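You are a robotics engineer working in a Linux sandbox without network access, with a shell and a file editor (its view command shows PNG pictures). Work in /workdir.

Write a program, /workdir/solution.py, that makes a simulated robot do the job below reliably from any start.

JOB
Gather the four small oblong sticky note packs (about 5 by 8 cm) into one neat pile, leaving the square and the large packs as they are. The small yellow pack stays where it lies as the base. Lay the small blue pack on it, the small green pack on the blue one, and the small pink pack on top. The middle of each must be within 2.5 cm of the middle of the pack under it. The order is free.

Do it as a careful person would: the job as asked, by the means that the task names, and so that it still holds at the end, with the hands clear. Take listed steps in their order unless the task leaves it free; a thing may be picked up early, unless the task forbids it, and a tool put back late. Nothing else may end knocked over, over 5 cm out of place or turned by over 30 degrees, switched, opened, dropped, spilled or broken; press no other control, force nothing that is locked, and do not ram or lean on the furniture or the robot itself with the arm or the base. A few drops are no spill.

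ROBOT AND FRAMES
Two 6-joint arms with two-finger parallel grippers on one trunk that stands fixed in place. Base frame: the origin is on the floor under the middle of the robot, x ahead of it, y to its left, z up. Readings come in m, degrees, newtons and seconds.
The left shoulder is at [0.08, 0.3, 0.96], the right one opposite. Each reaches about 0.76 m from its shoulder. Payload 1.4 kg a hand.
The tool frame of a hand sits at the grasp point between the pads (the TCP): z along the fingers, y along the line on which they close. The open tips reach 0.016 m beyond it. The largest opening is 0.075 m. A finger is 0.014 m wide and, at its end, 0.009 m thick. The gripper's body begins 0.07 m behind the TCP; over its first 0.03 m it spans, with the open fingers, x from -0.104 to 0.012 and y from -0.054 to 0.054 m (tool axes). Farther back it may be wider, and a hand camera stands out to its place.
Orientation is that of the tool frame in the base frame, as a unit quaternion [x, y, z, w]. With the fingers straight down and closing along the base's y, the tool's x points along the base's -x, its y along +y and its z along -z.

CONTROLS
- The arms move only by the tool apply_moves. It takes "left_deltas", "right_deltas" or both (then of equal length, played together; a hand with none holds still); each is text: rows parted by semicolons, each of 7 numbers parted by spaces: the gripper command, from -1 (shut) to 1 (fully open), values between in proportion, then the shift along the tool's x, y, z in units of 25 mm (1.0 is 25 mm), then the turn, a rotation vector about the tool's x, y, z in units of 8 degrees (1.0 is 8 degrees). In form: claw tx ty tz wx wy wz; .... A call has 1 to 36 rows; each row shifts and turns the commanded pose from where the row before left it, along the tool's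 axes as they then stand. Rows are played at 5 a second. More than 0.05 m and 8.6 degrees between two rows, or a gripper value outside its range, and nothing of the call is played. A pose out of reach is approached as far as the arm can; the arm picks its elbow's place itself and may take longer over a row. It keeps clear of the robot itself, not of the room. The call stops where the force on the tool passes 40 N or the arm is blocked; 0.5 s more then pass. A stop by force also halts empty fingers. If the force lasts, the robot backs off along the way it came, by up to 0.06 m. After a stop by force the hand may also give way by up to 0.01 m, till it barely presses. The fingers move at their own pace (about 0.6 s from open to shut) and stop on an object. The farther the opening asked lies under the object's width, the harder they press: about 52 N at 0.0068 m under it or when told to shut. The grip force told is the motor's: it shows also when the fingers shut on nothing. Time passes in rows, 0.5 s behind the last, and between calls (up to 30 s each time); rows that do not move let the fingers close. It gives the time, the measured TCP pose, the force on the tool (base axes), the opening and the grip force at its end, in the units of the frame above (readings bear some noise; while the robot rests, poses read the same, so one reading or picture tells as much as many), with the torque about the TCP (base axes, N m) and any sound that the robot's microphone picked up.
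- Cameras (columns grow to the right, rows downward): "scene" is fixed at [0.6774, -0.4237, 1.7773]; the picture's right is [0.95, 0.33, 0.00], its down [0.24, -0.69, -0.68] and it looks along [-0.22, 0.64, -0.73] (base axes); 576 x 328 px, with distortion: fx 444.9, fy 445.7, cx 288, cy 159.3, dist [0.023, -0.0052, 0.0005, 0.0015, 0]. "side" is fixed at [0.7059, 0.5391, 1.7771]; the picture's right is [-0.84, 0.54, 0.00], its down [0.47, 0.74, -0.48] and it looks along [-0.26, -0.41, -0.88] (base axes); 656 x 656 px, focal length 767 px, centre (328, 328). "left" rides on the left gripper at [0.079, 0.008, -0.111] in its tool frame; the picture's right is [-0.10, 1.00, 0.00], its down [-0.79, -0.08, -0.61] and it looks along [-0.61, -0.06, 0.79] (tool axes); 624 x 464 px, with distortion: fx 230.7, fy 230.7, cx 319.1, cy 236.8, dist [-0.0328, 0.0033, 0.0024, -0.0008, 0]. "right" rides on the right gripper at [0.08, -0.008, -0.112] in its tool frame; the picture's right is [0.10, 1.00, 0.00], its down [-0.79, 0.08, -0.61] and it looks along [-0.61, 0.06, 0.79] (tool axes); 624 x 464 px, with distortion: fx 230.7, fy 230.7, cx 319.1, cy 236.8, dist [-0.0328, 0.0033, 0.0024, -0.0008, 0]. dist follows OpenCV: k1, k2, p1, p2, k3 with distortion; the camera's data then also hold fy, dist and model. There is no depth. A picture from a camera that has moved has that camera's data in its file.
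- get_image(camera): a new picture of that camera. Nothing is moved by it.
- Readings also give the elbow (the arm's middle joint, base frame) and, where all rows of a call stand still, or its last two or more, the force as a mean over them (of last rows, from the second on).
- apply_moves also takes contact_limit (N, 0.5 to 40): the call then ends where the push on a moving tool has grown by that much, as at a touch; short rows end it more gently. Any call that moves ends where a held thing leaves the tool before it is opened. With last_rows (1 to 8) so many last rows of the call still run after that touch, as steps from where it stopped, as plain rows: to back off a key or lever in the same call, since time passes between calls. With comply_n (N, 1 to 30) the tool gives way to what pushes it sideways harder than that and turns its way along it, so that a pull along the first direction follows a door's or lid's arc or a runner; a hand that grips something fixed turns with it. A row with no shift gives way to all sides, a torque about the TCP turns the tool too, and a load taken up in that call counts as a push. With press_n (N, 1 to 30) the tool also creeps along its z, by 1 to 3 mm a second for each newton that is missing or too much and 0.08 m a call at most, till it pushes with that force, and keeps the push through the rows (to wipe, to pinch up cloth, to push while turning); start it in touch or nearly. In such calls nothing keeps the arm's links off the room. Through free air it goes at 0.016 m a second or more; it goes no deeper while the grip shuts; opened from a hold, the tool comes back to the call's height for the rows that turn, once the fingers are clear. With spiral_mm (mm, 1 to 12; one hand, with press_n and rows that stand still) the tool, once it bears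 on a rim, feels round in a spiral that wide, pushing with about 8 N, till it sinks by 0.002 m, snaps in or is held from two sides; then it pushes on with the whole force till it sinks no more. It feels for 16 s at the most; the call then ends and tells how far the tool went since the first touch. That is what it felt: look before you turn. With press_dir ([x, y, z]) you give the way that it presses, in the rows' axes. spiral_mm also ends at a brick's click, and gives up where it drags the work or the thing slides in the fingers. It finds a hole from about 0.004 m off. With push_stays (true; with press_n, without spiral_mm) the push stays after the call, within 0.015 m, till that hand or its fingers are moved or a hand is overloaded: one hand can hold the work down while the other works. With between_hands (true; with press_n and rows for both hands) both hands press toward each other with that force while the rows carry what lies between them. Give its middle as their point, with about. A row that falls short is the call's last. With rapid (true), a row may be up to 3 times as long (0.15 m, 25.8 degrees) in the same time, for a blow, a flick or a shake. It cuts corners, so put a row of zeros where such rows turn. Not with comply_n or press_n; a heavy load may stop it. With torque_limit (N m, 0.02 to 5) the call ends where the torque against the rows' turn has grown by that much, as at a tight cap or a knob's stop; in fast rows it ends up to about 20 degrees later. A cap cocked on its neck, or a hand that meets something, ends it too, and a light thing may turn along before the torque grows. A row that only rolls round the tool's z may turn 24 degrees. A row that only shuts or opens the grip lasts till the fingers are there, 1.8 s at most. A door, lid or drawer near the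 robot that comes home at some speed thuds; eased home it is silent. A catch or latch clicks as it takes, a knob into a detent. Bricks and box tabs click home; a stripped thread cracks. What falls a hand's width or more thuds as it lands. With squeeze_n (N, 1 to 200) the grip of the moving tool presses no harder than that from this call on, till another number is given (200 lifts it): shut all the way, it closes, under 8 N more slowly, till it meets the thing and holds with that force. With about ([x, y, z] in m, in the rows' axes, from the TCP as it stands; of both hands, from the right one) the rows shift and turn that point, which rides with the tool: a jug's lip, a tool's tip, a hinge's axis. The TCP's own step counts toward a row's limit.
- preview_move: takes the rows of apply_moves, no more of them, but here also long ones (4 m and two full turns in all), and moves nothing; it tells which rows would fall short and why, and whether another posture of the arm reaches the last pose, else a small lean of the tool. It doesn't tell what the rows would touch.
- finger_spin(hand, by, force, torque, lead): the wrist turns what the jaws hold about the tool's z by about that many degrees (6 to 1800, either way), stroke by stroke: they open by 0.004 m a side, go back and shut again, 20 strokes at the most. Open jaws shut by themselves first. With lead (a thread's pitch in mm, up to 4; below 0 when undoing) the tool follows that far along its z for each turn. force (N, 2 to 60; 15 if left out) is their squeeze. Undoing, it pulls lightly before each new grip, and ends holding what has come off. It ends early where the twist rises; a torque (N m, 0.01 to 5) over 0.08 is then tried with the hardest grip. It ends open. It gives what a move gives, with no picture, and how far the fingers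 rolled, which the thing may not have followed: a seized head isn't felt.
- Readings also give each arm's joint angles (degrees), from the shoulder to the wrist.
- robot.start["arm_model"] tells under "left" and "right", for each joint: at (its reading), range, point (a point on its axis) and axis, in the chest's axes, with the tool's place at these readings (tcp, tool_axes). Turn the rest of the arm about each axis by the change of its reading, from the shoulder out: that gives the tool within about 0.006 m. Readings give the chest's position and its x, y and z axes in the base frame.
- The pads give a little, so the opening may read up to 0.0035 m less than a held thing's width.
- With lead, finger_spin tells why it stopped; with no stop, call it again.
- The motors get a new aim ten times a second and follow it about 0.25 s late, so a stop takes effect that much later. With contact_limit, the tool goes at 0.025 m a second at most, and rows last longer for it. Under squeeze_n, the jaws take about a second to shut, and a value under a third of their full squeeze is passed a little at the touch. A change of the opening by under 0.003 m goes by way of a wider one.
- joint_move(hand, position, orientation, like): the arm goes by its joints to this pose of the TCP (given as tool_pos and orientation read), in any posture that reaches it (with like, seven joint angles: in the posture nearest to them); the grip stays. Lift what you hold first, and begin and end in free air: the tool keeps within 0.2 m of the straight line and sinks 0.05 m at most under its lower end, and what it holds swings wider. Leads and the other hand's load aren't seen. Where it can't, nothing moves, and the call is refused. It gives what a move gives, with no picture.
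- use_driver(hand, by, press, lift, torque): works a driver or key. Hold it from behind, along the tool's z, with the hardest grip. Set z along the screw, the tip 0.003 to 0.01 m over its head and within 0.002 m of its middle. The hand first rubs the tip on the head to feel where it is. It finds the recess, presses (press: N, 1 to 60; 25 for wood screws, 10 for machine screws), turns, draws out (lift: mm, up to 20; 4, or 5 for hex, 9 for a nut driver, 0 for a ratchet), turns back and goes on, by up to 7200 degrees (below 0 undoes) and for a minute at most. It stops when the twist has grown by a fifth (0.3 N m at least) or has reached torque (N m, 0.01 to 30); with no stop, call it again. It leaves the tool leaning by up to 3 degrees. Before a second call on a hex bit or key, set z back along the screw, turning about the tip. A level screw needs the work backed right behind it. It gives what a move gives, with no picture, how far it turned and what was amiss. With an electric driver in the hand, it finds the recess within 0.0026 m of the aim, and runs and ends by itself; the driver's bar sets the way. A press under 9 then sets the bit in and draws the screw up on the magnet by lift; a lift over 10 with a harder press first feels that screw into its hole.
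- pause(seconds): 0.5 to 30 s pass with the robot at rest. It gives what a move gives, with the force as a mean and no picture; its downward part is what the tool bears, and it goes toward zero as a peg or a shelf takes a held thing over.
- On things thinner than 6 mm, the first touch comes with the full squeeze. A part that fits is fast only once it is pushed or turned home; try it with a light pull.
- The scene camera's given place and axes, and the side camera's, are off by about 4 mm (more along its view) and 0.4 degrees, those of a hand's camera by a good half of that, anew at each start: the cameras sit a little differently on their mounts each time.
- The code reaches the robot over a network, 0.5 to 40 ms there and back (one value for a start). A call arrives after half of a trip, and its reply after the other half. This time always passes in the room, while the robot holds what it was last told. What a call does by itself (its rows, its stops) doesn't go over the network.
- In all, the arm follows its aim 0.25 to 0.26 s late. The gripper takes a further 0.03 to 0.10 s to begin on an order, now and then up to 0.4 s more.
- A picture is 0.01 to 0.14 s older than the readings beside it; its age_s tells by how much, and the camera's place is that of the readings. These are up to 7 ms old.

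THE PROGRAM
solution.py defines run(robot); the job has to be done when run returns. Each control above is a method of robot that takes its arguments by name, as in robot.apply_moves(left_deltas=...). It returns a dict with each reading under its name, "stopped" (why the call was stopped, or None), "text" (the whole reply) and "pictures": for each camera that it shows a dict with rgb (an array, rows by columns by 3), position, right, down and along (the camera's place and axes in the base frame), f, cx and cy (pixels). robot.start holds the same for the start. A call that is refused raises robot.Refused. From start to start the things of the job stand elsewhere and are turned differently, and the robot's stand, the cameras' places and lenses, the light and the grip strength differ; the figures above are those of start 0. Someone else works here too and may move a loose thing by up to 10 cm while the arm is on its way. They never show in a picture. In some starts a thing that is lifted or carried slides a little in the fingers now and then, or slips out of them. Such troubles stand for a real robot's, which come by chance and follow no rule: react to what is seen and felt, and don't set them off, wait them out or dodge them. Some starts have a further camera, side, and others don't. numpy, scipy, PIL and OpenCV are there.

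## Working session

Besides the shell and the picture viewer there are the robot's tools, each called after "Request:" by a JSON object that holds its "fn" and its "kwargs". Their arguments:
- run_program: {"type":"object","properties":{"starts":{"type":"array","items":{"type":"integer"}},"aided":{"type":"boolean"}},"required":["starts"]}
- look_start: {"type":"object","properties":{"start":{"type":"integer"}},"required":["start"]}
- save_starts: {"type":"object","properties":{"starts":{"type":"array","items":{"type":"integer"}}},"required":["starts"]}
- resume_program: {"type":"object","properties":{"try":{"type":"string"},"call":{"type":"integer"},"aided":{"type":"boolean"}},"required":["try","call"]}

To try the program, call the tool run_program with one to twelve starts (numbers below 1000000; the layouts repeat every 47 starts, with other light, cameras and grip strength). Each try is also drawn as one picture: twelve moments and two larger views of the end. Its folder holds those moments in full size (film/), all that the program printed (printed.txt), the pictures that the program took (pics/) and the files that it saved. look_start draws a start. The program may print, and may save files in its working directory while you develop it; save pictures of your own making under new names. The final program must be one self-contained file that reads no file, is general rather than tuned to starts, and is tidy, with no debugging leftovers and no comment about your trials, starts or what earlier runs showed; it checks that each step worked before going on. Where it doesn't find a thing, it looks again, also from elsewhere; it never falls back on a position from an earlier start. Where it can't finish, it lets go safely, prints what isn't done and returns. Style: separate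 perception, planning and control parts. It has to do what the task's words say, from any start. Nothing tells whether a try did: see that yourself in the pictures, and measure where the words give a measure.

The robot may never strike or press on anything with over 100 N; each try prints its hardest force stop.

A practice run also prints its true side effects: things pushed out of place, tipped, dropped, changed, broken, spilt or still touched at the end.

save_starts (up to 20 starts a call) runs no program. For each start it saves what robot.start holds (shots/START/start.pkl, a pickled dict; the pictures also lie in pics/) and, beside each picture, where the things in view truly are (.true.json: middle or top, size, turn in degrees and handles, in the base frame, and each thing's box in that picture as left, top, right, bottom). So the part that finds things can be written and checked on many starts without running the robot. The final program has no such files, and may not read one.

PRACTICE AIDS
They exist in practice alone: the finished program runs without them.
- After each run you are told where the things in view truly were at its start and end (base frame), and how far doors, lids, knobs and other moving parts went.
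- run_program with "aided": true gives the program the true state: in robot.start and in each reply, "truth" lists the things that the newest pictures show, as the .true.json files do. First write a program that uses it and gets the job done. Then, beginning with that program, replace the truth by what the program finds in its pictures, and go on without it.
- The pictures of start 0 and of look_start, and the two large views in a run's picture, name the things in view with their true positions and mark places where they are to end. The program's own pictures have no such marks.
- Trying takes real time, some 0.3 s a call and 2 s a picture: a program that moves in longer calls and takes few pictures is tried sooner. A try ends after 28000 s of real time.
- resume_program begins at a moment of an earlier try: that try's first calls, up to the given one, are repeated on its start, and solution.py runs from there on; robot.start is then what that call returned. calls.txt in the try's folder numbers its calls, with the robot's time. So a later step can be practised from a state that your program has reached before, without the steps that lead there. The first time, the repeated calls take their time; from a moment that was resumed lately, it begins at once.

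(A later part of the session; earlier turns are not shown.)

Request:
{"fn": "run_program", "kwargs": {"starts": [401,405,409,413,417,421,425,429,433,437,441,445], "aided": false}}

```text
start 401: the program ran to its end; ended at 177 s after 91 calls; force stops 0; side effects: none; picture: runs/040_start401/film.png
truly, at the start (base frame, m): small sticky note pack middle [0.533, 0.237, 0.925], turned 145.0 degrees; small sticky note pack middle [0.588, 0.354, 0.925], turned 72.0 degrees; small sticky note pack middle [0.532, 0.12, 0.925], turned -27.0 degrees; small sticky note pack middle [0.494, 0.385, 0.925], turned -90.0 degrees; bottle cap middle [0.495, 0.301, 0.826], turned -91.0 degrees; bottle cap middle [0.495, 0.238, 0.826], turned -89.0 degrees; bottle cap middle [0.495, 0.365, 0.826], turned -87.0 degrees; bottle cap middle [0.495, 0.174, 0.826], turned -94.0 degrees; bottle cap middle [0.547, 0.258, 0.826], turned -90.0 degrees; face mask pouch middle [0.543, -0.296, 1.001], turned -98.0 degrees; rice wine bottle middle [0.495, 0.301, 0.731], turned -91.0 degrees; rice wine bottle middle [0.495, 0.238, 0.731], turned -89.0 degrees; rice wine bottle middle [0.495, 0.365, 0.731], turned -87.0 degrees; face mask pouch middle [0.536, -0.188, 1.003], turned -94.0 degrees; bottle cap middle [0.547, 0.193, 0.826], turned -86.0 degrees; bottle cap middle [0.495, 0.111, 0.826], turned -85.0 degrees
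truly, at the end (base frame, m): small sticky note pack middle [0.585, 0.355, 0.935], turned -115.0 degrees; small sticky note pack middle [0.589, 0.354, 0.925], turned 72.0 degrees; small sticky note pack middle [0.584, 0.352, 0.945], turned 61.0 degrees; small sticky note pack middle [0.585, 0.356, 0.956], turned -120.0 degrees; large sticky note pack middle [0.687, 0.394, 0.925], turned -84.0 degrees; large sticky note pack middle [0.693, 0.279, 0.935], turned -90.0 degrees; extra large sticky note pack middle [0.535, 0.536, 0.925], turned -73.0 degrees; bottle cap middle [0.495, 0.301, 0.826], turned -91.0 degrees; large sticky note pack middle [0.688, 0.272, 0.925], turned -85.0 degrees; large sticky note pack middle [0.527, 0.56, 0.935], turned -82.0 degrees; face mask pouch middle [0.543, -0.296, 1.001], turned -98.0 degrees; bottle cap middle [0.547, 0.258, 0.826], turned -90.0 degrees; bottle cap middle [0.495, 0.238, 0.826], turned -89.0 degrees; face mask pouch middle [0.536, -0.188, 1.003], turned -94.0 degrees; square sticky note pack middle [0.641, 0.55, 0.925], turned -105.0 degrees; bottle cap middle [0.547, 0.193, 0.826], turned -86.0 degrees
The four small packs are piled: yellow, blue, green, pink.

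start 405: the program ran to its end; ended at 209 s after 91 calls; force stops 0; side effects: none; picture: runs/040_start405/film.png
truly, at the start (base frame, m): small sticky note pack middle [0.565, 0.18, 0.925], turned -94.0 degrees; small sticky note pack middle [0.621, 0.321, 0.925], turned -93.0 degrees; small sticky note pack middle [0.52, 0.067, 0.925], turned -88.0 degrees; small sticky note pack middle [0.525, 0.351, 0.925], turned -103.0 degrees; bottle cap middle [0.545, 0.315, 0.826], turned -87.0 degrees; bottle cap middle [0.545, 0.251, 0.826], turned -91.0 degrees; bottle cap middle [0.545, 0.188, 0.826], turned -89.0 degrees; bottle cap middle [0.597, 0.208, 0.826], turned -90.0 degrees; rice wine bottle middle [0.545, 0.315, 0.731], turned -87.0 degrees; rice wine bottle middle [0.545, 0.251, 0.731], turned -91.0 degrees; bottle cap middle [0.545, 0.124, 0.826], turned -94.0 degrees; rice wine bottle middle [0.545, 0.188, 0.731], turned -89.0 degrees; bottle cap middle [0.597, 0.143, 0.826], turned -86.0 degrees; lid middle [0.56, 0.435, 0.722], turned -100.0 degrees; extra large sticky note pack middle [0.585, 0.486, 0.925], turned -73.0 degrees; large sticky note pack middle [0.577, 0.51, 0.935], turned -82.0 degrees
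truly, at the end (base frame, m): small sticky note pack middle [0.626, 0.318, 0.935], turned 53.0 degrees; small sticky note pack middle [0.622, 0.321, 0.925], turned -93.0 degrees; small sticky note pack middle [0.626, 0.318, 0.945], turned 46.0 degrees; small sticky note pack middle [0.625, 0.321, 0.956], turned -137.0 degrees; extra large sticky note pack middle [0.585, 0.486, 0.925], turned -73.0 degrees; large sticky note pack middle [0.577, 0.51, 0.935], turned -82.0 degrees; bottle cap middle [0.545, 0.251, 0.826], turned -91.0 degrees; large sticky note pack middle [0.737, 0.344, 0.925], turned -84.0 degrees; bottle cap middle [0.545, 0.188, 0.826], turned -89.0 degrees; bottle cap middle [0.597, 0.208, 0.826], turned -90.0 degrees; large sticky note pack middle [0.743, 0.229, 0.935], turned -90.0 degrees; large sticky note pack middle [0.738, 0.222, 0.925], turned -85.0 degrees; square sticky note pack middle [0.691, 0.5, 0.925], turned -105.0 degrees; face mask pouch middle [0.586, -0.238, 1.003], turned -94.0 degrees; bottle cap middle [0.597, 0.143, 0.826], turned -86.0 degrees; bottle cap middle [0.545, 0.124, 0.826], turned -94.0 degrees
The four small packs are piled: yellow, blue, green, pink.

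start 409: the program ran to its end; ended at 209 s after 93 calls; force stops 0; side effects: none; picture: runs/040_start409/film.png
truly, at the start (base frame, m): small sticky note pack middle [0.532, 0.186, 0.925], turned 87.0 degrees; small sticky note pack middle [0.592, 0.332, 0.925], turned -82.0 degrees; small sticky note pack middle [0.483, 0.013, 0.925], turned 58.0 degrees; small sticky note pack middle [0.494, 0.335, 0.925], turned -90.0 degrees; bottle cap middle [0.495, 0.315, 0.826], turned -87.0 degrees; bottle cap middle [0.495, 0.251, 0.826], turned -91.0 degrees; bottle cap middle [0.495, 0.188, 0.826], turned -89.0 degrees; face mask pouch middle [0.536, -0.238, 1.003], turned -94.0 degrees; face mask pouch middle [0.543, -0.346, 1.001], turned -98.0 degrees; rice wine bottle middle [0.495, 0.315, 0.731], turned -87.0 degrees; rice wine bottle middle [0.495, 0.251, 0.731], turned -91.0 degrees; bottle cap middle [0.495, 0.124, 0.826], turned -94.0 degrees; bottle cap middle [0.547, 0.208, 0.826], turned -90.0 degrees; rice wine bottle middle [0.495, 0.188, 0.731], turned -89.0 degrees; bottle cap middle [0.547, 0.143, 0.826], turned -86.0 degrees; lid middle [0.51, 0.435, 0.722], turned -100.0 degrees
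truly, at the end (base frame, m): small sticky note pack middle [0.596, 0.331, 0.935], turned 122.0 degrees; small sticky note pack middle [0.592, 0.332, 0.925], turned -82.0 degrees; small sticky note pack middle [0.6, 0.33, 0.945], turned 121.0 degrees; small sticky note pack middle [0.601, 0.334, 0.956], turned 131.0 degrees; extra large sticky note pack middle [0.535, 0.486, 0.925], turned -73.0 degrees; large sticky note pack middle [0.687, 0.344, 0.925], turned -84.0 degrees; large sticky note pack middle [0.527, 0.51, 0.935], turned -82.0 degrees; large sticky note pack middle [0.693, 0.229, 0.935], turned -90.0 degrees; large sticky note pack middle [0.688, 0.222, 0.925], turned -85.0 degrees; face mask pouch middle [0.536, -0.238, 1.003], turned -94.0 degrees; face mask pouch middle [0.543, -0.346, 1.001], turned -98.0 degrees; square sticky note pack middle [0.641, 0.5, 0.925], turned -105.0 degrees; bottle cap middle [0.547, 0.208, 0.826], turned -90.0 degrees; bottle cap middle [0.495, 0.188, 0.826], turned -89.0 degrees; face mask pouch middle [0.587, -0.221, 0.998], turned -92.0 degrees; bottle cap middle [0.547, 0.143, 0.826], turned -86.0 degrees
The four small packs are piled: yellow, blue, green, pink.

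start 413: the program ran to its end; ended at 276 s after 137 calls; force stops 0; side effects: none; picture: runs/040_start413/film.png
truly, at the start (base frame, m): small sticky note pack middle [0.59, 0.195, 0.925], turned -161.0 degrees; small sticky note pack middle [0.692, 0.332, 0.925], turned -82.0 degrees; small sticky note pack middle [0.647, 0.097, 0.925], turned -14.0 degrees; small sticky note pack middle [0.594, 0.335, 0.925], turned -90.0 degrees; bottle cap middle [0.595, 0.315, 0.826], turned -87.0 degrees; bottle cap middle [0.595, 0.251, 0.826], turned -91.0 degrees; bottle cap middle [0.595, 0.188, 0.826], turned -89.0 degrees; face mask pouch middle [0.636, -0.238, 1.003], turned -94.0 degrees; face mask pouch middle [0.643, -0.346, 1.001], turned -98.0 degrees; rice wine bottle middle [0.595, 0.315, 0.731], turned -87.0 degrees; rice wine bottle middle [0.595, 0.251, 0.731], turned -91.0 degrees; bottle cap middle [0.595, 0.124, 0.826], turned -94.0 degrees; bottle cap middle [0.647, 0.208, 0.826], turned -90.0 degrees; rice wine bottle middle [0.595, 0.188, 0.731], turned -89.0 degrees; lid middle [0.61, 0.435, 0.722], turned -100.0 degrees; bottle cap middle [0.647, 0.143, 0.826], turned -86.0 degrees
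truly, at the end (base frame, m): small sticky note pack middle [0.698, 0.337, 0.935], turned 173.0 degrees; small sticky note pack middle [0.692, 0.332, 0.925], turned -82.0 degrees; small sticky note pack middle [0.697, 0.337, 0.945], turned -7.0 degrees; small sticky note pack middle [0.703, 0.336, 0.956], turned 174.0 degrees; extra large sticky note pack middle [0.635, 0.486, 0.925], turned -73.0 degrees; large sticky note pack middle [0.627, 0.51, 0.935], turned -82.0 degrees; bottle cap middle [0.595, 0.251, 0.826], turned -91.0 degrees; face mask pouch middle [0.636, -0.238, 1.003], turned -94.0 degrees; face mask pouch middle [0.643, -0.346, 1.001], turned -98.0 degrees; bottle cap middle [0.595, 0.188, 0.826], turned -89.0 degrees; bottle cap middle [0.647, 0.208, 0.826], turned -90.0 degrees; large sticky note pack middle [0.787, 0.344, 0.925], turned -84.0 degrees; face mask pouch middle [0.687, -0.221, 0.998], turned -92.0 degrees; bottle cap middle [0.595, -0.066, 0.826], turned -86.0 degrees; bottle cap middle [0.595, 0.124, 0.826], turned -94.0 degrees; large sticky note pack middle [0.793, 0.229, 0.935], turned -90.0 degrees
The four small packs are piled: yellow, blue, green, pink.

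start 417: the program ran to its end; ended at 164 s after 100 calls; force stops 0; side effects: none; picture: runs/040_start417/film.png
truly, at the start (base frame, m): small sticky note pack middle [0.528, 0.191, 0.925], turned -120.0 degrees; small sticky note pack middle [0.584, 0.343, 0.925], turned -8.0 degrees; small sticky note pack middle [0.476, 0.008, 0.925], turned 117.0 degrees; small sticky note pack middle [0.494, 0.335, 0.925], turned -90.0 degrees; bottle cap middle [0.495, 0.315, 0.826], turned -87.0 degrees; bottle cap middle [0.495, 0.251, 0.826], turned -91.0 degrees; bottle cap middle [0.495, 0.188, 0.826], turned -89.0 degrees; face mask pouch middle [0.536, -0.238, 1.003], turned -94.0 degrees; face mask pouch middle [0.543, -0.346, 1.001], turned -98.0 degrees; rice wine bottle middle [0.495, 0.315, 0.731], turned -87.0 degrees; rice wine bottle middle [0.495, 0.251, 0.731], turned -91.0 degrees; bottle cap middle [0.495, 0.124, 0.826], turned -94.0 degrees; bottle cap middle [0.547, 0.208, 0.826], turned -90.0 degrees; rice wine bottle middle [0.495, 0.188, 0.731], turned -89.0 degrees; bottle cap middle [0.547, 0.143, 0.826], turned -86.0 degrees; lid middle [0.51, 0.435, 0.722], turned -100.0 degrees
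truly, at the end (base frame, m): small sticky note pack middle [0.589, 0.35, 0.935], turned 172.0 degrees; small sticky note pack middle [0.584, 0.343, 0.925], turned -8.0 degrees; small sticky note pack middle [0.589, 0.349, 0.945], turned 173.0 degrees; small sticky note pack middle [0.588, 0.352, 0.956], turned 172.0 degrees; extra large sticky note pack middle [0.535, 0.486, 0.925], turned -73.0 degrees; large sticky note pack middle [0.527, 0.51, 0.935], turned -82.0 degrees; large sticky note pack middle [0.687, 0.344, 0.925], turned -84.0 degrees; face mask pouch middle [0.536, -0.238, 1.003], turned -94.0 degrees; large sticky note pack middle [0.693, 0.229, 0.935], turned -90.0 degrees; square sticky note pack middle [0.641, 0.5, 0.925], turned -105.0 degrees; face mask pouch middle [0.543, -0.346, 1.001], turned -98.0 degrees; large sticky note pack middle [0.688, 0.222, 0.925], turned -85.0 degrees; bottle cap middle [0.547, 0.208, 0.826], turned -90.0 degrees; bottle cap middle [0.495, 0.188, 0.826], turned -89.0 degrees; face mask pouch middle [0.587, -0.221, 0.998], turned -92.0 degrees; bottle cap middle [0.495, -0.066, 0.826], turned -86.0 degrees
The four small packs are piled: yellow, blue, green, pink.

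start 421: the program ran to its end; ended at 296 s after 123 calls; force stops 0; side effects: none; picture: runs/040_start421/film.png
truly, at the start (base frame, m): small sticky note pack middle [0.544, 0.199, 0.925], turned -85.0 degrees; small sticky note pack middle [0.642, 0.332, 0.925], turned -82.0 degrees; small sticky note pack middle [0.606, 0.093, 0.925], turned 101.0 degrees; small sticky note pack middle [0.544, 0.335, 0.925], turned -90.0 degrees; bottle cap middle [0.545, 0.315, 0.826], turned -87.0 degrees; bottle cap middle [0.545, 0.251, 0.826], turned -91.0 degrees; bottle cap middle [0.545, 0.188, 0.826], turned -89.0 degrees; bottle cap middle [0.597, 0.208, 0.826], turned -90.0 degrees; rice wine bottle middle [0.545, 0.315, 0.731], turned -87.0 degrees; rice wine bottle middle [0.545, 0.251, 0.731], turned -91.0 degrees; bottle cap middle [0.545, 0.124, 0.826], turned -94.0 degrees; rice wine bottle middle [0.545, 0.188, 0.731], turned -89.0 degrees; bottle cap middle [0.597, 0.143, 0.826], turned -86.0 degrees; lid middle [0.56, 0.435, 0.722], turned -100.0 degrees; extra large sticky note pack middle [0.585, 0.486, 0.925], turned -73.0 degrees; large sticky note pack middle [0.577, 0.51, 0.935], turned -82.0 degrees
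truly, at the end (base frame, m): small sticky note pack middle [0.641, 0.334, 0.935], turned -38.0 degrees; small sticky note pack middle [0.638, 0.335, 0.925], turned -84.0 degrees; small sticky note pack middle [0.644, 0.333, 0.945], turned 143.0 degrees; small sticky note pack middle [0.644, 0.337, 0.956], turned 143.0 degrees; extra large sticky note pack middle [0.585, 0.486, 0.925], turned -73.0 degrees; large sticky note pack middle [0.577, 0.51, 0.935], turned -82.0 degrees; bottle cap middle [0.545, 0.251, 0.826], turned -91.0 degrees; large sticky note pack middle [0.737, 0.344, 0.925], turned -84.0 degrees; bottle cap middle [0.545, 0.188, 0.826], turned -89.0 degrees; bottle cap middle [0.597, 0.208, 0.826], turned -90.0 degrees; large sticky note pack middle [0.743, 0.229, 0.935], turned -90.0 degrees; large sticky note pack middle [0.738, 0.222, 0.925], turned -85.0 degrees; square sticky note pack middle [0.691, 0.5, 0.925], turned -105.0 degrees; face mask pouch middle [0.586, -0.238, 1.003], turned -94.0 degrees; face mask pouch middle [0.593, -0.346, 1.001], turned -98.0 degrees; bottle cap middle [0.597, 0.143, 0.826], turned -86.0 degrees
The four small packs are piled: yellow, blue, green, pink.

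start 425: the program ran to its end; ended at 241 s after 112 calls; force stops 0; side effects: none; picture: runs/040_start425/film.png
truly, at the start (base frame, m): small sticky note pack middle [0.57, 0.201, 0.925], turned 75.0 degrees; small sticky note pack middle [0.642, 0.303, 0.925], turned -98.0 degrees; small sticky note pack middle [0.533, 0.055, 0.925], turned 1.0 degrees; small sticky note pack middle [0.544, 0.335, 0.925], turned -90.0 degrees; bottle cap middle [0.545, 0.315, 0.826], turned -87.0 degrees; bottle cap middle [0.545, 0.251, 0.826], turned -91.0 degrees; bottle cap middle [0.545, 0.188, 0.826], turned -89.0 degrees; bottle cap middle [0.597, 0.208, 0.826], turned -90.0 degrees; rice wine bottle middle [0.545, 0.315, 0.731], turned -87.0 degrees; rice wine bottle middle [0.545, 0.251, 0.731], turned -91.0 degrees; bottle cap middle [0.545, 0.124, 0.826], turned -94.0 degrees; rice wine bottle middle [0.545, 0.188, 0.731], turned -89.0 degrees; bottle cap middle [0.597, 0.143, 0.826], turned -86.0 degrees; lid middle [0.56, 0.435, 0.722], turned -100.0 degrees; extra large sticky note pack middle [0.585, 0.486, 0.925], turned -73.0 degrees; large sticky note pack middle [0.577, 0.51, 0.935], turned -82.0 degrees
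truly, at the end (base frame, m): small sticky note pack middle [0.645, 0.305, 0.935], turned 42.0 degrees; small sticky note pack middle [0.642, 0.302, 0.925], turned -98.0 degrees; small sticky note pack middle [0.645, 0.301, 0.945], turned 42.0 degrees; small sticky note pack middle [0.648, 0.304, 0.956], turned -142.0 degrees; bottle cap middle [0.545, 0.315, 0.826], turned -87.0 degrees; bottle cap middle [0.545, 0.251, 0.826], turned -91.0 degrees; extra large sticky note pack middle [0.585, 0.486, 0.925], turned -73.0 degrees; large sticky note pack middle [0.577, 0.51, 0.935], turned -82.0 degrees; bottle cap middle [0.545, 0.188, 0.826], turned -89.0 degrees; bottle cap middle [0.597, 0.208, 0.826], turned -90.0 degrees; large sticky note pack middle [0.737, 0.344, 0.925], turned -84.0 degrees; large sticky note pack middle [0.743, 0.229, 0.935], turned -90.0 degrees; large sticky note pack middle [0.738, 0.222, 0.925], turned -85.0 degrees; bottle cap middle [0.597, 0.143, 0.826], turned -86.0 degrees; bottle cap middle [0.545, 0.124, 0.826], turned -94.0 degrees; face mask pouch middle [0.586, -0.238, 1.003], turned -94.0 degrees
The four small packs are piled: yellow, blue, green, pink.

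start 429: the program ran to its end; ended at 179 s after 96 calls; force stops 0; side effects: none; picture: runs/040_start429/film.png
truly, at the start (base frame, m): small sticky note pack middle [0.553, 0.179, 0.925], turned 2.0 degrees; small sticky note pack middle [0.642, 0.332, 0.925], turned -82.0 degrees; small sticky note pack middle [0.539, 0.098, 0.925], turned 19.0 degrees; small sticky note pack middle [0.54, 0.342, 0.925], turned -49.0 degrees; bottle cap middle [0.545, 0.315, 0.826], turned -87.0 degrees; bottle cap middle [0.545, 0.251, 0.826], turned -91.0 degrees; bottle cap middle [0.545, 0.188, 0.826], turned -89.0 degrees; bottle cap middle [0.597, 0.208, 0.826], turned -90.0 degrees; rice wine bottle middle [0.545, 0.315, 0.731], turned -87.0 degrees; rice wine bottle middle [0.545, 0.251, 0.731], turned -91.0 degrees; bottle cap middle [0.545, 0.124, 0.826], turned -94.0 degrees; rice wine bottle middle [0.545, 0.188, 0.731], turned -89.0 degrees; bottle cap middle [0.597, 0.143, 0.826], turned -86.0 degrees; lid middle [0.56, 0.435, 0.722], turned -100.0 degrees; extra large sticky note pack middle [0.585, 0.486, 0.925], turned -73.0 degrees; large sticky note pack middle [0.577, 0.51, 0.935], turned -82.0 degrees
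truly, at the end (base frame, m): small sticky note pack middle [0.651, 0.331, 0.935], turned -32.0 degrees; small sticky note pack middle [0.642, 0.332, 0.925], turned -82.0 degrees; small sticky note pack middle [0.649, 0.333, 0.945], turned -33.0 degrees; small sticky note pack middle [0.651, 0.331, 0.956], turned -32.0 degrees; extra large sticky note pack middle [0.585, 0.486, 0.925], turned -73.0 degrees; large sticky note pack middle [0.577, 0.51, 0.935], turned -82.0 degrees; bottle cap middle [0.545, 0.315, 0.826], turned -87.0 degrees; bottle cap middle [0.545, 0.251, 0.826], turned -91.0 degrees; large sticky note pack middle [0.737, 0.344, 0.925], turned -84.0 degrees; bottle cap middle [0.545, 0.188, 0.826], turned -89.0 degrees; bottle cap middle [0.597, 0.208, 0.826], turned -90.0 degrees; large sticky note pack middle [0.743, 0.229, 0.935], turned -90.0 degrees; large sticky note pack middle [0.738, 0.222, 0.925], turned -85.0 degrees; square sticky note pack middle [0.691, 0.5, 0.925], turned -105.0 degrees; face mask pouch middle [0.586, -0.238, 1.003], turned -94.0 degrees; face mask pouch middle [0.593, -0.346, 1.001], turned -98.0 degrees
The four small packs are piled: yellow, blue, green, pink.

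start 433: the program ran to its end; ended at 168 s after 96 calls; force stops 0; side effects: none; picture: runs/040_start433/film.png
truly, at the start (base frame, m): small sticky note pack middle [0.569, 0.199, 0.925], turned 105.0 degrees; small sticky note pack middle [0.642, 0.332, 0.925], turned -82.0 degrees; small sticky note pack middle [0.614, 0.068, 0.925], turned 174.0 degrees; small sticky note pack middle [0.531, 0.334, 0.925], turned -20.0 degrees; bottle cap middle [0.545, 0.315, 0.826], turned -87.0 degrees; bottle cap middle [0.545, 0.251, 0.826], turned -91.0 degrees; bottle cap middle [0.545, 0.188, 0.826], turned -89.0 degrees; rice wine bottle middle [0.545, 0.315, 0.731], turned -87.0 degrees; rice wine bottle middle [0.545, 0.251, 0.731], turned -91.0 degrees; face mask pouch middle [0.586, -0.238, 1.003], turned -94.0 degrees; bottle cap middle [0.545, 0.124, 0.826], turned -94.0 degrees; face mask pouch middle [0.593, -0.346, 1.001], turned -98.0 degrees; bottle cap middle [0.597, 0.208, 0.826], turned -90.0 degrees; rice wine bottle middle [0.545, 0.188, 0.731], turned -89.0 degrees; lid middle [0.56, 0.435, 0.722], turned -100.0 degrees; bottle cap middle [0.597, 0.143, 0.826], turned -86.0 degrees
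truly, at the end (base frame, m): small sticky note pack middle [0.648, 0.335, 0.935], turned 141.0 degrees; small sticky note pack middle [0.643, 0.333, 0.925], turned -82.0 degrees; small sticky note pack middle [0.652, 0.333, 0.945], turned 143.0 degrees; small sticky note pack middle [0.65, 0.334, 0.956], turned -33.0 degrees; extra large sticky note pack middle [0.585, 0.486, 0.925], turned -73.0 degrees; large sticky note pack middle [0.577, 0.51, 0.935], turned -82.0 degrees; bottle cap middle [0.545, 0.315, 0.826], turned -87.0 degrees; bottle cap middle [0.545, 0.251, 0.826], turned -91.0 degrees; large sticky note pack middle [0.737, 0.344, 0.925], turned -84.0 degrees; large sticky note pack middle [0.743, 0.229, 0.935], turned -90.0 degrees; bottle cap middle [0.597, 0.208, 0.826], turned -90.0 degrees; bottle cap middle [0.545, 0.188, 0.826], turned -89.0 degrees; large sticky note pack middle [0.738, 0.222, 0.925], turned -85.0 degrees; square sticky note pack middle [0.691, 0.5, 0.925], turned -105.0 degrees; face mask pouch middle [0.586, -0.238, 1.003], turned -94.0 degrees; face mask pouch middle [0.593, -0.346, 1.001], turned -98.0 degrees
The four small packs are piled: yellow, blue, green, pink.

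start 437: the program ran to its end; ended at 245 s after 99 calls; force stops 0; side effects: none; picture: runs/040_start437/film.png
truly, at the start (base frame, m): small sticky note pack middle [0.559, 0.23, 0.925], turned -38.0 degrees; small sticky note pack middle [0.634, 0.377, 0.925], turned -70.0 degrees; small sticky note pack middle [0.531, 0.042, 0.925], turned 49.0 degrees; small sticky note pack middle [0.544, 0.385, 0.925], turned -90.0 degrees; bottle cap middle [0.545, 0.301, 0.826], turned -91.0 degrees; bottle cap middle [0.545, 0.365, 0.826], turned -87.0 degrees; bottle cap middle [0.545, 0.238, 0.826], turned -89.0 degrees; bottle cap middle [0.545, 0.174, 0.826], turned -94.0 degrees; bottle cap middle [0.597, 0.258, 0.826], turned -90.0 degrees; rice wine bottle middle [0.545, 0.301, 0.731], turned -91.0 degrees; bottle cap middle [0.597, 0.193, 0.826], turned -86.0 degrees; rice wine bottle middle [0.545, 0.365, 0.731], turned -87.0 degrees; rice wine bottle middle [0.545, 0.238, 0.731], turned -89.0 degrees; bottle cap middle [0.545, 0.111, 0.826], turned -85.0 degrees; rice wine bottle middle [0.545, 0.174, 0.731], turned -94.0 degrees; rice wine bottle middle [0.597, 0.258, 0.731], turned -90.0 degrees
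truly, at the end (base frame, m): small sticky note pack middle [0.641, 0.379, 0.935], turned -28.0 degrees; small sticky note pack middle [0.634, 0.377, 0.925], turned -70.0 degrees; small sticky note pack middle [0.637, 0.382, 0.945], turned -20.0 degrees; small sticky note pack middle [0.642, 0.384, 0.956], turned 159.0 degrees; extra large sticky note pack middle [0.585, 0.536, 0.925], turned -73.0 degrees; large sticky note pack middle [0.577, 0.56, 0.935], turned -82.0 degrees; bottle cap middle [0.545, 0.301, 0.826], turned -91.0 degrees; bottle cap middle [0.545, 0.238, 0.826], turned -89.0 degrees; bottle cap middle [0.597, 0.258, 0.826], turned -90.0 degrees; large sticky note pack middle [0.737, 0.394, 0.925], turned -84.0 degrees; large sticky note pack middle [0.743, 0.279, 0.935], turned -90.0 degrees; large sticky note pack middle [0.738, 0.272, 0.925], turned -85.0 degrees; face mask pouch middle [0.593, -0.296, 1.001], turned -98.0 degrees; bottle cap middle [0.545, 0.174, 0.826], turned -94.0 degrees; square sticky note pack middle [0.691, 0.55, 0.925], turned -105.0 degrees; bottle cap middle [0.597, 0.193, 0.826], turned -86.0 degrees
The four small packs are piled: yellow, blue, green, pink.

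start 441: the program ran to its end; ended at 216 s after 101 calls; force stops 0; side effects: none; picture: runs/040_start441/film.png
truly, at the start (base frame, m): small sticky note pack middle [0.476, 0.235, 0.925], turned -111.0 degrees; small sticky note pack middle [0.582, 0.367, 0.925], turned -67.0 degrees; small sticky note pack middle [0.485, 0.045, 0.925], turned -66.0 degrees; small sticky note pack middle [0.494, 0.385, 0.925], turned -90.0 degrees; bottle cap middle [0.495, 0.301, 0.826], turned -91.0 degrees; bottle cap middle [0.495, 0.238, 0.826], turned -89.0 degrees; bottle cap middle [0.495, 0.365, 0.826], turned -87.0 degrees; bottle cap middle [0.495, 0.174, 0.826], turned -94.0 degrees; face mask pouch middle [0.543, -0.296, 1.001], turned -98.0 degrees; bottle cap middle [0.547, 0.258, 0.826], turned -90.0 degrees; rice wine bottle middle [0.495, 0.301, 0.731], turned -91.0 degrees; rice wine bottle middle [0.495, 0.238, 0.731], turned -89.0 degrees; rice wine bottle middle [0.495, 0.365, 0.731], turned -87.0 degrees; face mask pouch middle [0.536, -0.188, 1.003], turned -94.0 degrees; bottle cap middle [0.547, 0.193, 0.826], turned -86.0 degrees; bottle cap middle [0.495, 0.111, 0.826], turned -85.0 degrees
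truly, at the end (base frame, m): small sticky note pack middle [0.592, 0.368, 0.935], turned 136.0 degrees; small sticky note pack middle [0.582, 0.367, 0.925], turned -67.0 degrees; small sticky note pack middle [0.59, 0.371, 0.945], turned -44.0 degrees; small sticky note pack middle [0.592, 0.372, 0.956], turned 136.0 degrees; extra large sticky note pack middle [0.535, 0.536, 0.925], turned -73.0 degrees; large sticky note pack middle [0.687, 0.394, 0.925], turned -84.0 degrees; large sticky note pack middle [0.527, 0.56, 0.935], turned -82.0 degrees; large sticky note pack middle [0.693, 0.279, 0.935], turned -90.0 degrees; large sticky note pack middle [0.688, 0.272, 0.925], turned -85.0 degrees; face mask pouch middle [0.543, -0.296, 1.001], turned -98.0 degrees; bottle cap middle [0.547, 0.258, 0.826], turned -90.0 degrees; bottle cap middle [0.495, 0.238, 0.826], turned -89.0 degrees; face mask pouch middle [0.536, -0.188, 1.003], turned -94.0 degrees; square sticky note pack middle [0.641, 0.55, 0.925], turned -105.0 degrees; bottle cap middle [0.547, 0.193, 0.826], turned -86.0 degrees; bottle cap middle [0.495, 0.174, 0.826], turned -94.0 degrees
The four small packs are piled: yellow, blue, green, pink.

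start 445: the program ran to its end; ended at 235 s after 112 calls; force stops 0; side effects: none; picture: runs/040_start445/film.png
truly, at the start (base frame, m): small sticky note pack middle [0.598, 0.184, 0.925], turned 74.0 degrees; small sticky note pack middle [0.692, 0.332, 0.925], turned -82.0 degrees; small sticky note pack middle [0.6, 0.076, 0.925], turned -139.0 degrees; small sticky note pack middle [0.578, 0.344, 0.925], turned -89.0 degrees; bottle cap middle [0.595, 0.315, 0.826], turned -87.0 degrees; bottle cap middle [0.595, 0.251, 0.826], turned -91.0 degrees; bottle cap middle [0.595, 0.188, 0.826], turned -89.0 degrees; face mask pouch middle [0.636, -0.238, 1.003], turned -94.0 degrees; rice wine bottle middle [0.595, 0.315, 0.731], turned -87.0 degrees; face mask pouch middle [0.643, -0.346, 1.001], turned -98.0 degrees; rice wine bottle middle [0.595, 0.251, 0.731], turned -91.0 degrees; bottle cap middle [0.595, 0.124, 0.826], turned -94.0 degrees; bottle cap middle [0.647, 0.208, 0.826], turned -90.0 degrees; rice wine bottle middle [0.595, 0.188, 0.731], turned -89.0 degrees; lid middle [0.61, 0.435, 0.722], turned -100.0 degrees; bottle cap middle [0.647, 0.143, 0.826], turned -86.0 degrees
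truly, at the end (base frame, m): small sticky note pack middle [0.694, 0.333, 0.935], turned -4.0 degrees; small sticky note pack middle [0.692, 0.332, 0.925], turned -82.0 degrees; small sticky note pack middle [0.698, 0.332, 0.945], turned -180.0 degrees; small sticky note pack middle [0.699, 0.334, 0.956], turned -178.0 degrees; extra large sticky note pack middle [0.635, 0.486, 0.925], turned -73.0 degrees; bottle cap middle [0.595, 0.315, 0.826], turned -87.0 degrees; large sticky note pack middle [0.627, 0.51, 0.935], turned -82.0 degrees; bottle cap middle [0.595, 0.251, 0.826], turned -91.0 degrees; face mask pouch middle [0.636, -0.238, 1.003], turned -94.0 degrees; face mask pouch middle [0.643, -0.346, 1.001], turned -98.0 degrees; bottle cap middle [0.595, 0.188, 0.826], turned -89.0 degrees; bottle cap middle [0.647, 0.208, 0.826], turned -90.0 degrees; large sticky note pack middle [0.787, 0.344, 0.925], turned -84.0 degrees; face mask pouch middle [0.687, -0.221, 0.998], turned -92.0 degrees; large sticky note pack middle [0.793, 0.229, 0.935], turned -90.0 degrees; square sticky note pack middle [0.741, 0.5, 0.925], turned -105.0 degrees
The four small packs are piled: yellow, blue, green, pink.
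```

```bash
cd /workdir && ls runs/040_start413 runs/040_start413/film | head -40; cat > chk.py <<'E'
import numpy as np
# blue, yellow, green, pink at the end (x, y, yaw), then yellow at the start
R={401:[(.585,.355,-115),(.589,.354,72),(.584,.352,61),(.585,.356,-120),(.588,.354,72)],
405:[(.626,.318,53),(.622,.321,-93),(.626,.318,46),(.625,.321,-137),(.621,.321,-93)],
409:[(.596,.331,122),(.592,.332,-82),(.6,.33,121),(.601,.334,131),(.592,.332,-82)],
413:[(.698,.337,173),(.692,.332,-82),(.697,.337,-7),(.703,.336,174),(.692,.332,-82)],
417:[(.589,.35,172),(.584,.343,-8),(.589,.349,173),(.588,.352,172),(.584,.343,-8)],
421:[(.641,.334,-38),(.638,.335,-84),(.644,.333,143),(.644,.337,143),(.642,.332,-82)],
425:[(.645,.305,42),(.642,.302,-98),(.645,.301,42),(.648,.304,-142),(.642,.303,-98)],
429:[(.651,.331,-32),(.642,.332,-82),(.649,.333,-33),(.651,.331,-32),(.642,.332,-82)],
433:[(.648,.335,141),(.643,.333,-82),(.652,.333,143),(.65,.334,-33),(.642,.332,-82)],
437:[(.641,.379,-28),(.634,.377,-70),(.637,.382,-20),(.642,.384,159),(.634,.377,-70)],
441:[(.592,.368,136),(.582,.367,-67),(.59,.371,-44),(.592,.372,136),(.582,.367,-67)],
445:[(.694,.333,-4),(.692,.332,-82),(.698,.332,-180),(.699,.334,-178),(.692,.332,-82)]}
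f=lambda a:abs((a+90)%180-90)
for k,(b,y,g,p,y0) in R.items():
    d=lambda u,v:1000*np.hypot(u[0]-v[0],u[1]-v[1])
    print(k,'mm b/y %.0f g/b %.0f p/g %.0f  yellow moved %.0f'%(d(b,y),d(g,b),d(p,g),d(y,y0)),' deg',f(b[2]-y[2]),f(g[2]-b[2]),f(p[2]-g[2]))
E
python3 chk.py; sed -n 1,140p runs/040_start421/calls.txt | cut -c1-170 | head -30
```

```text
runs/040_start413:
calls.txt
film
film.png
pics
printed.txt
solution.py

runs/040_start413/film:
00_0s.png
01_17s.png
02_44s.png
03_66s.png
04_90s.png
05_106s.png
06_126s.png
07_148s.png
08_183s.png
09_205s.png
10_244s.png
11_276s.png
401 mm b/y 4 g/b 3 p/g 4  yellow moved 1  deg 7 4 1
405 mm b/y 5 g/b 0 p/g 3  yellow moved 1  deg 34 7 3
409 mm b/y 4 g/b 4 p/g 4  yellow moved 0  deg 24 1 10
413 mm b/y 8 g/b 1 p/g 6  yellow moved 0  deg 75 0 1
417 mm b/y 9 g/b 1 p/g 3  yellow moved 0  deg 0 1 1
421 mm b/y 3 g/b 3 p/g 4  yellow moved 5  deg 46 1 0
425 mm b/y 4 g/b 4 p/g 4  yellow moved 1  deg 40 0 4
429 mm b/y 9 g/b 3 p/g 3  yellow moved 0  deg 50 1 1
433 mm b/y 5 g/b 4 p/g 2  yellow moved 1  deg 43 2 4
437 mm b/y 7 g/b 5 p/g 5  yellow moved 0  deg 42 8 1
441 mm b/y 10 g/b 4 p/g 2  yellow moved 0  deg 23 0 0
445 mm b/y 2 g/b 4 p/g 2  yellow moved 0  deg 78 4 2
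1 6.4 s apply_moves
2 8.3 s apply_moves
3 9.4 s pause
4 9.4 s get_image
5 11.3 s apply_moves
6 12.4 s pause
7 12.4 s get_image
8 14.9 s apply_moves
9 16.0 s pause
10 16.1 s get_image
11 34.6 s apply_moves
12 35.8 s pause
13 35.8 s get_image
14 39.0 s apply_moves
15 40.1 s pause
16 40.1 s get_image
17 42.6 s apply_moves
18 43.4 s apply_moves
19 44.1 s apply_moves
20 46.7 s apply_moves
21 48.0 s apply_moves
22 52.5 s apply_moves
23 56.9 s apply_moves
24 63.8 s apply_moves
25 64.9 s pause
26 64.9 s get_image
27 76.0 s apply_moves
28 77.1 s pause
29 77.1 s get_image
30 80.7 s apply_moves
```

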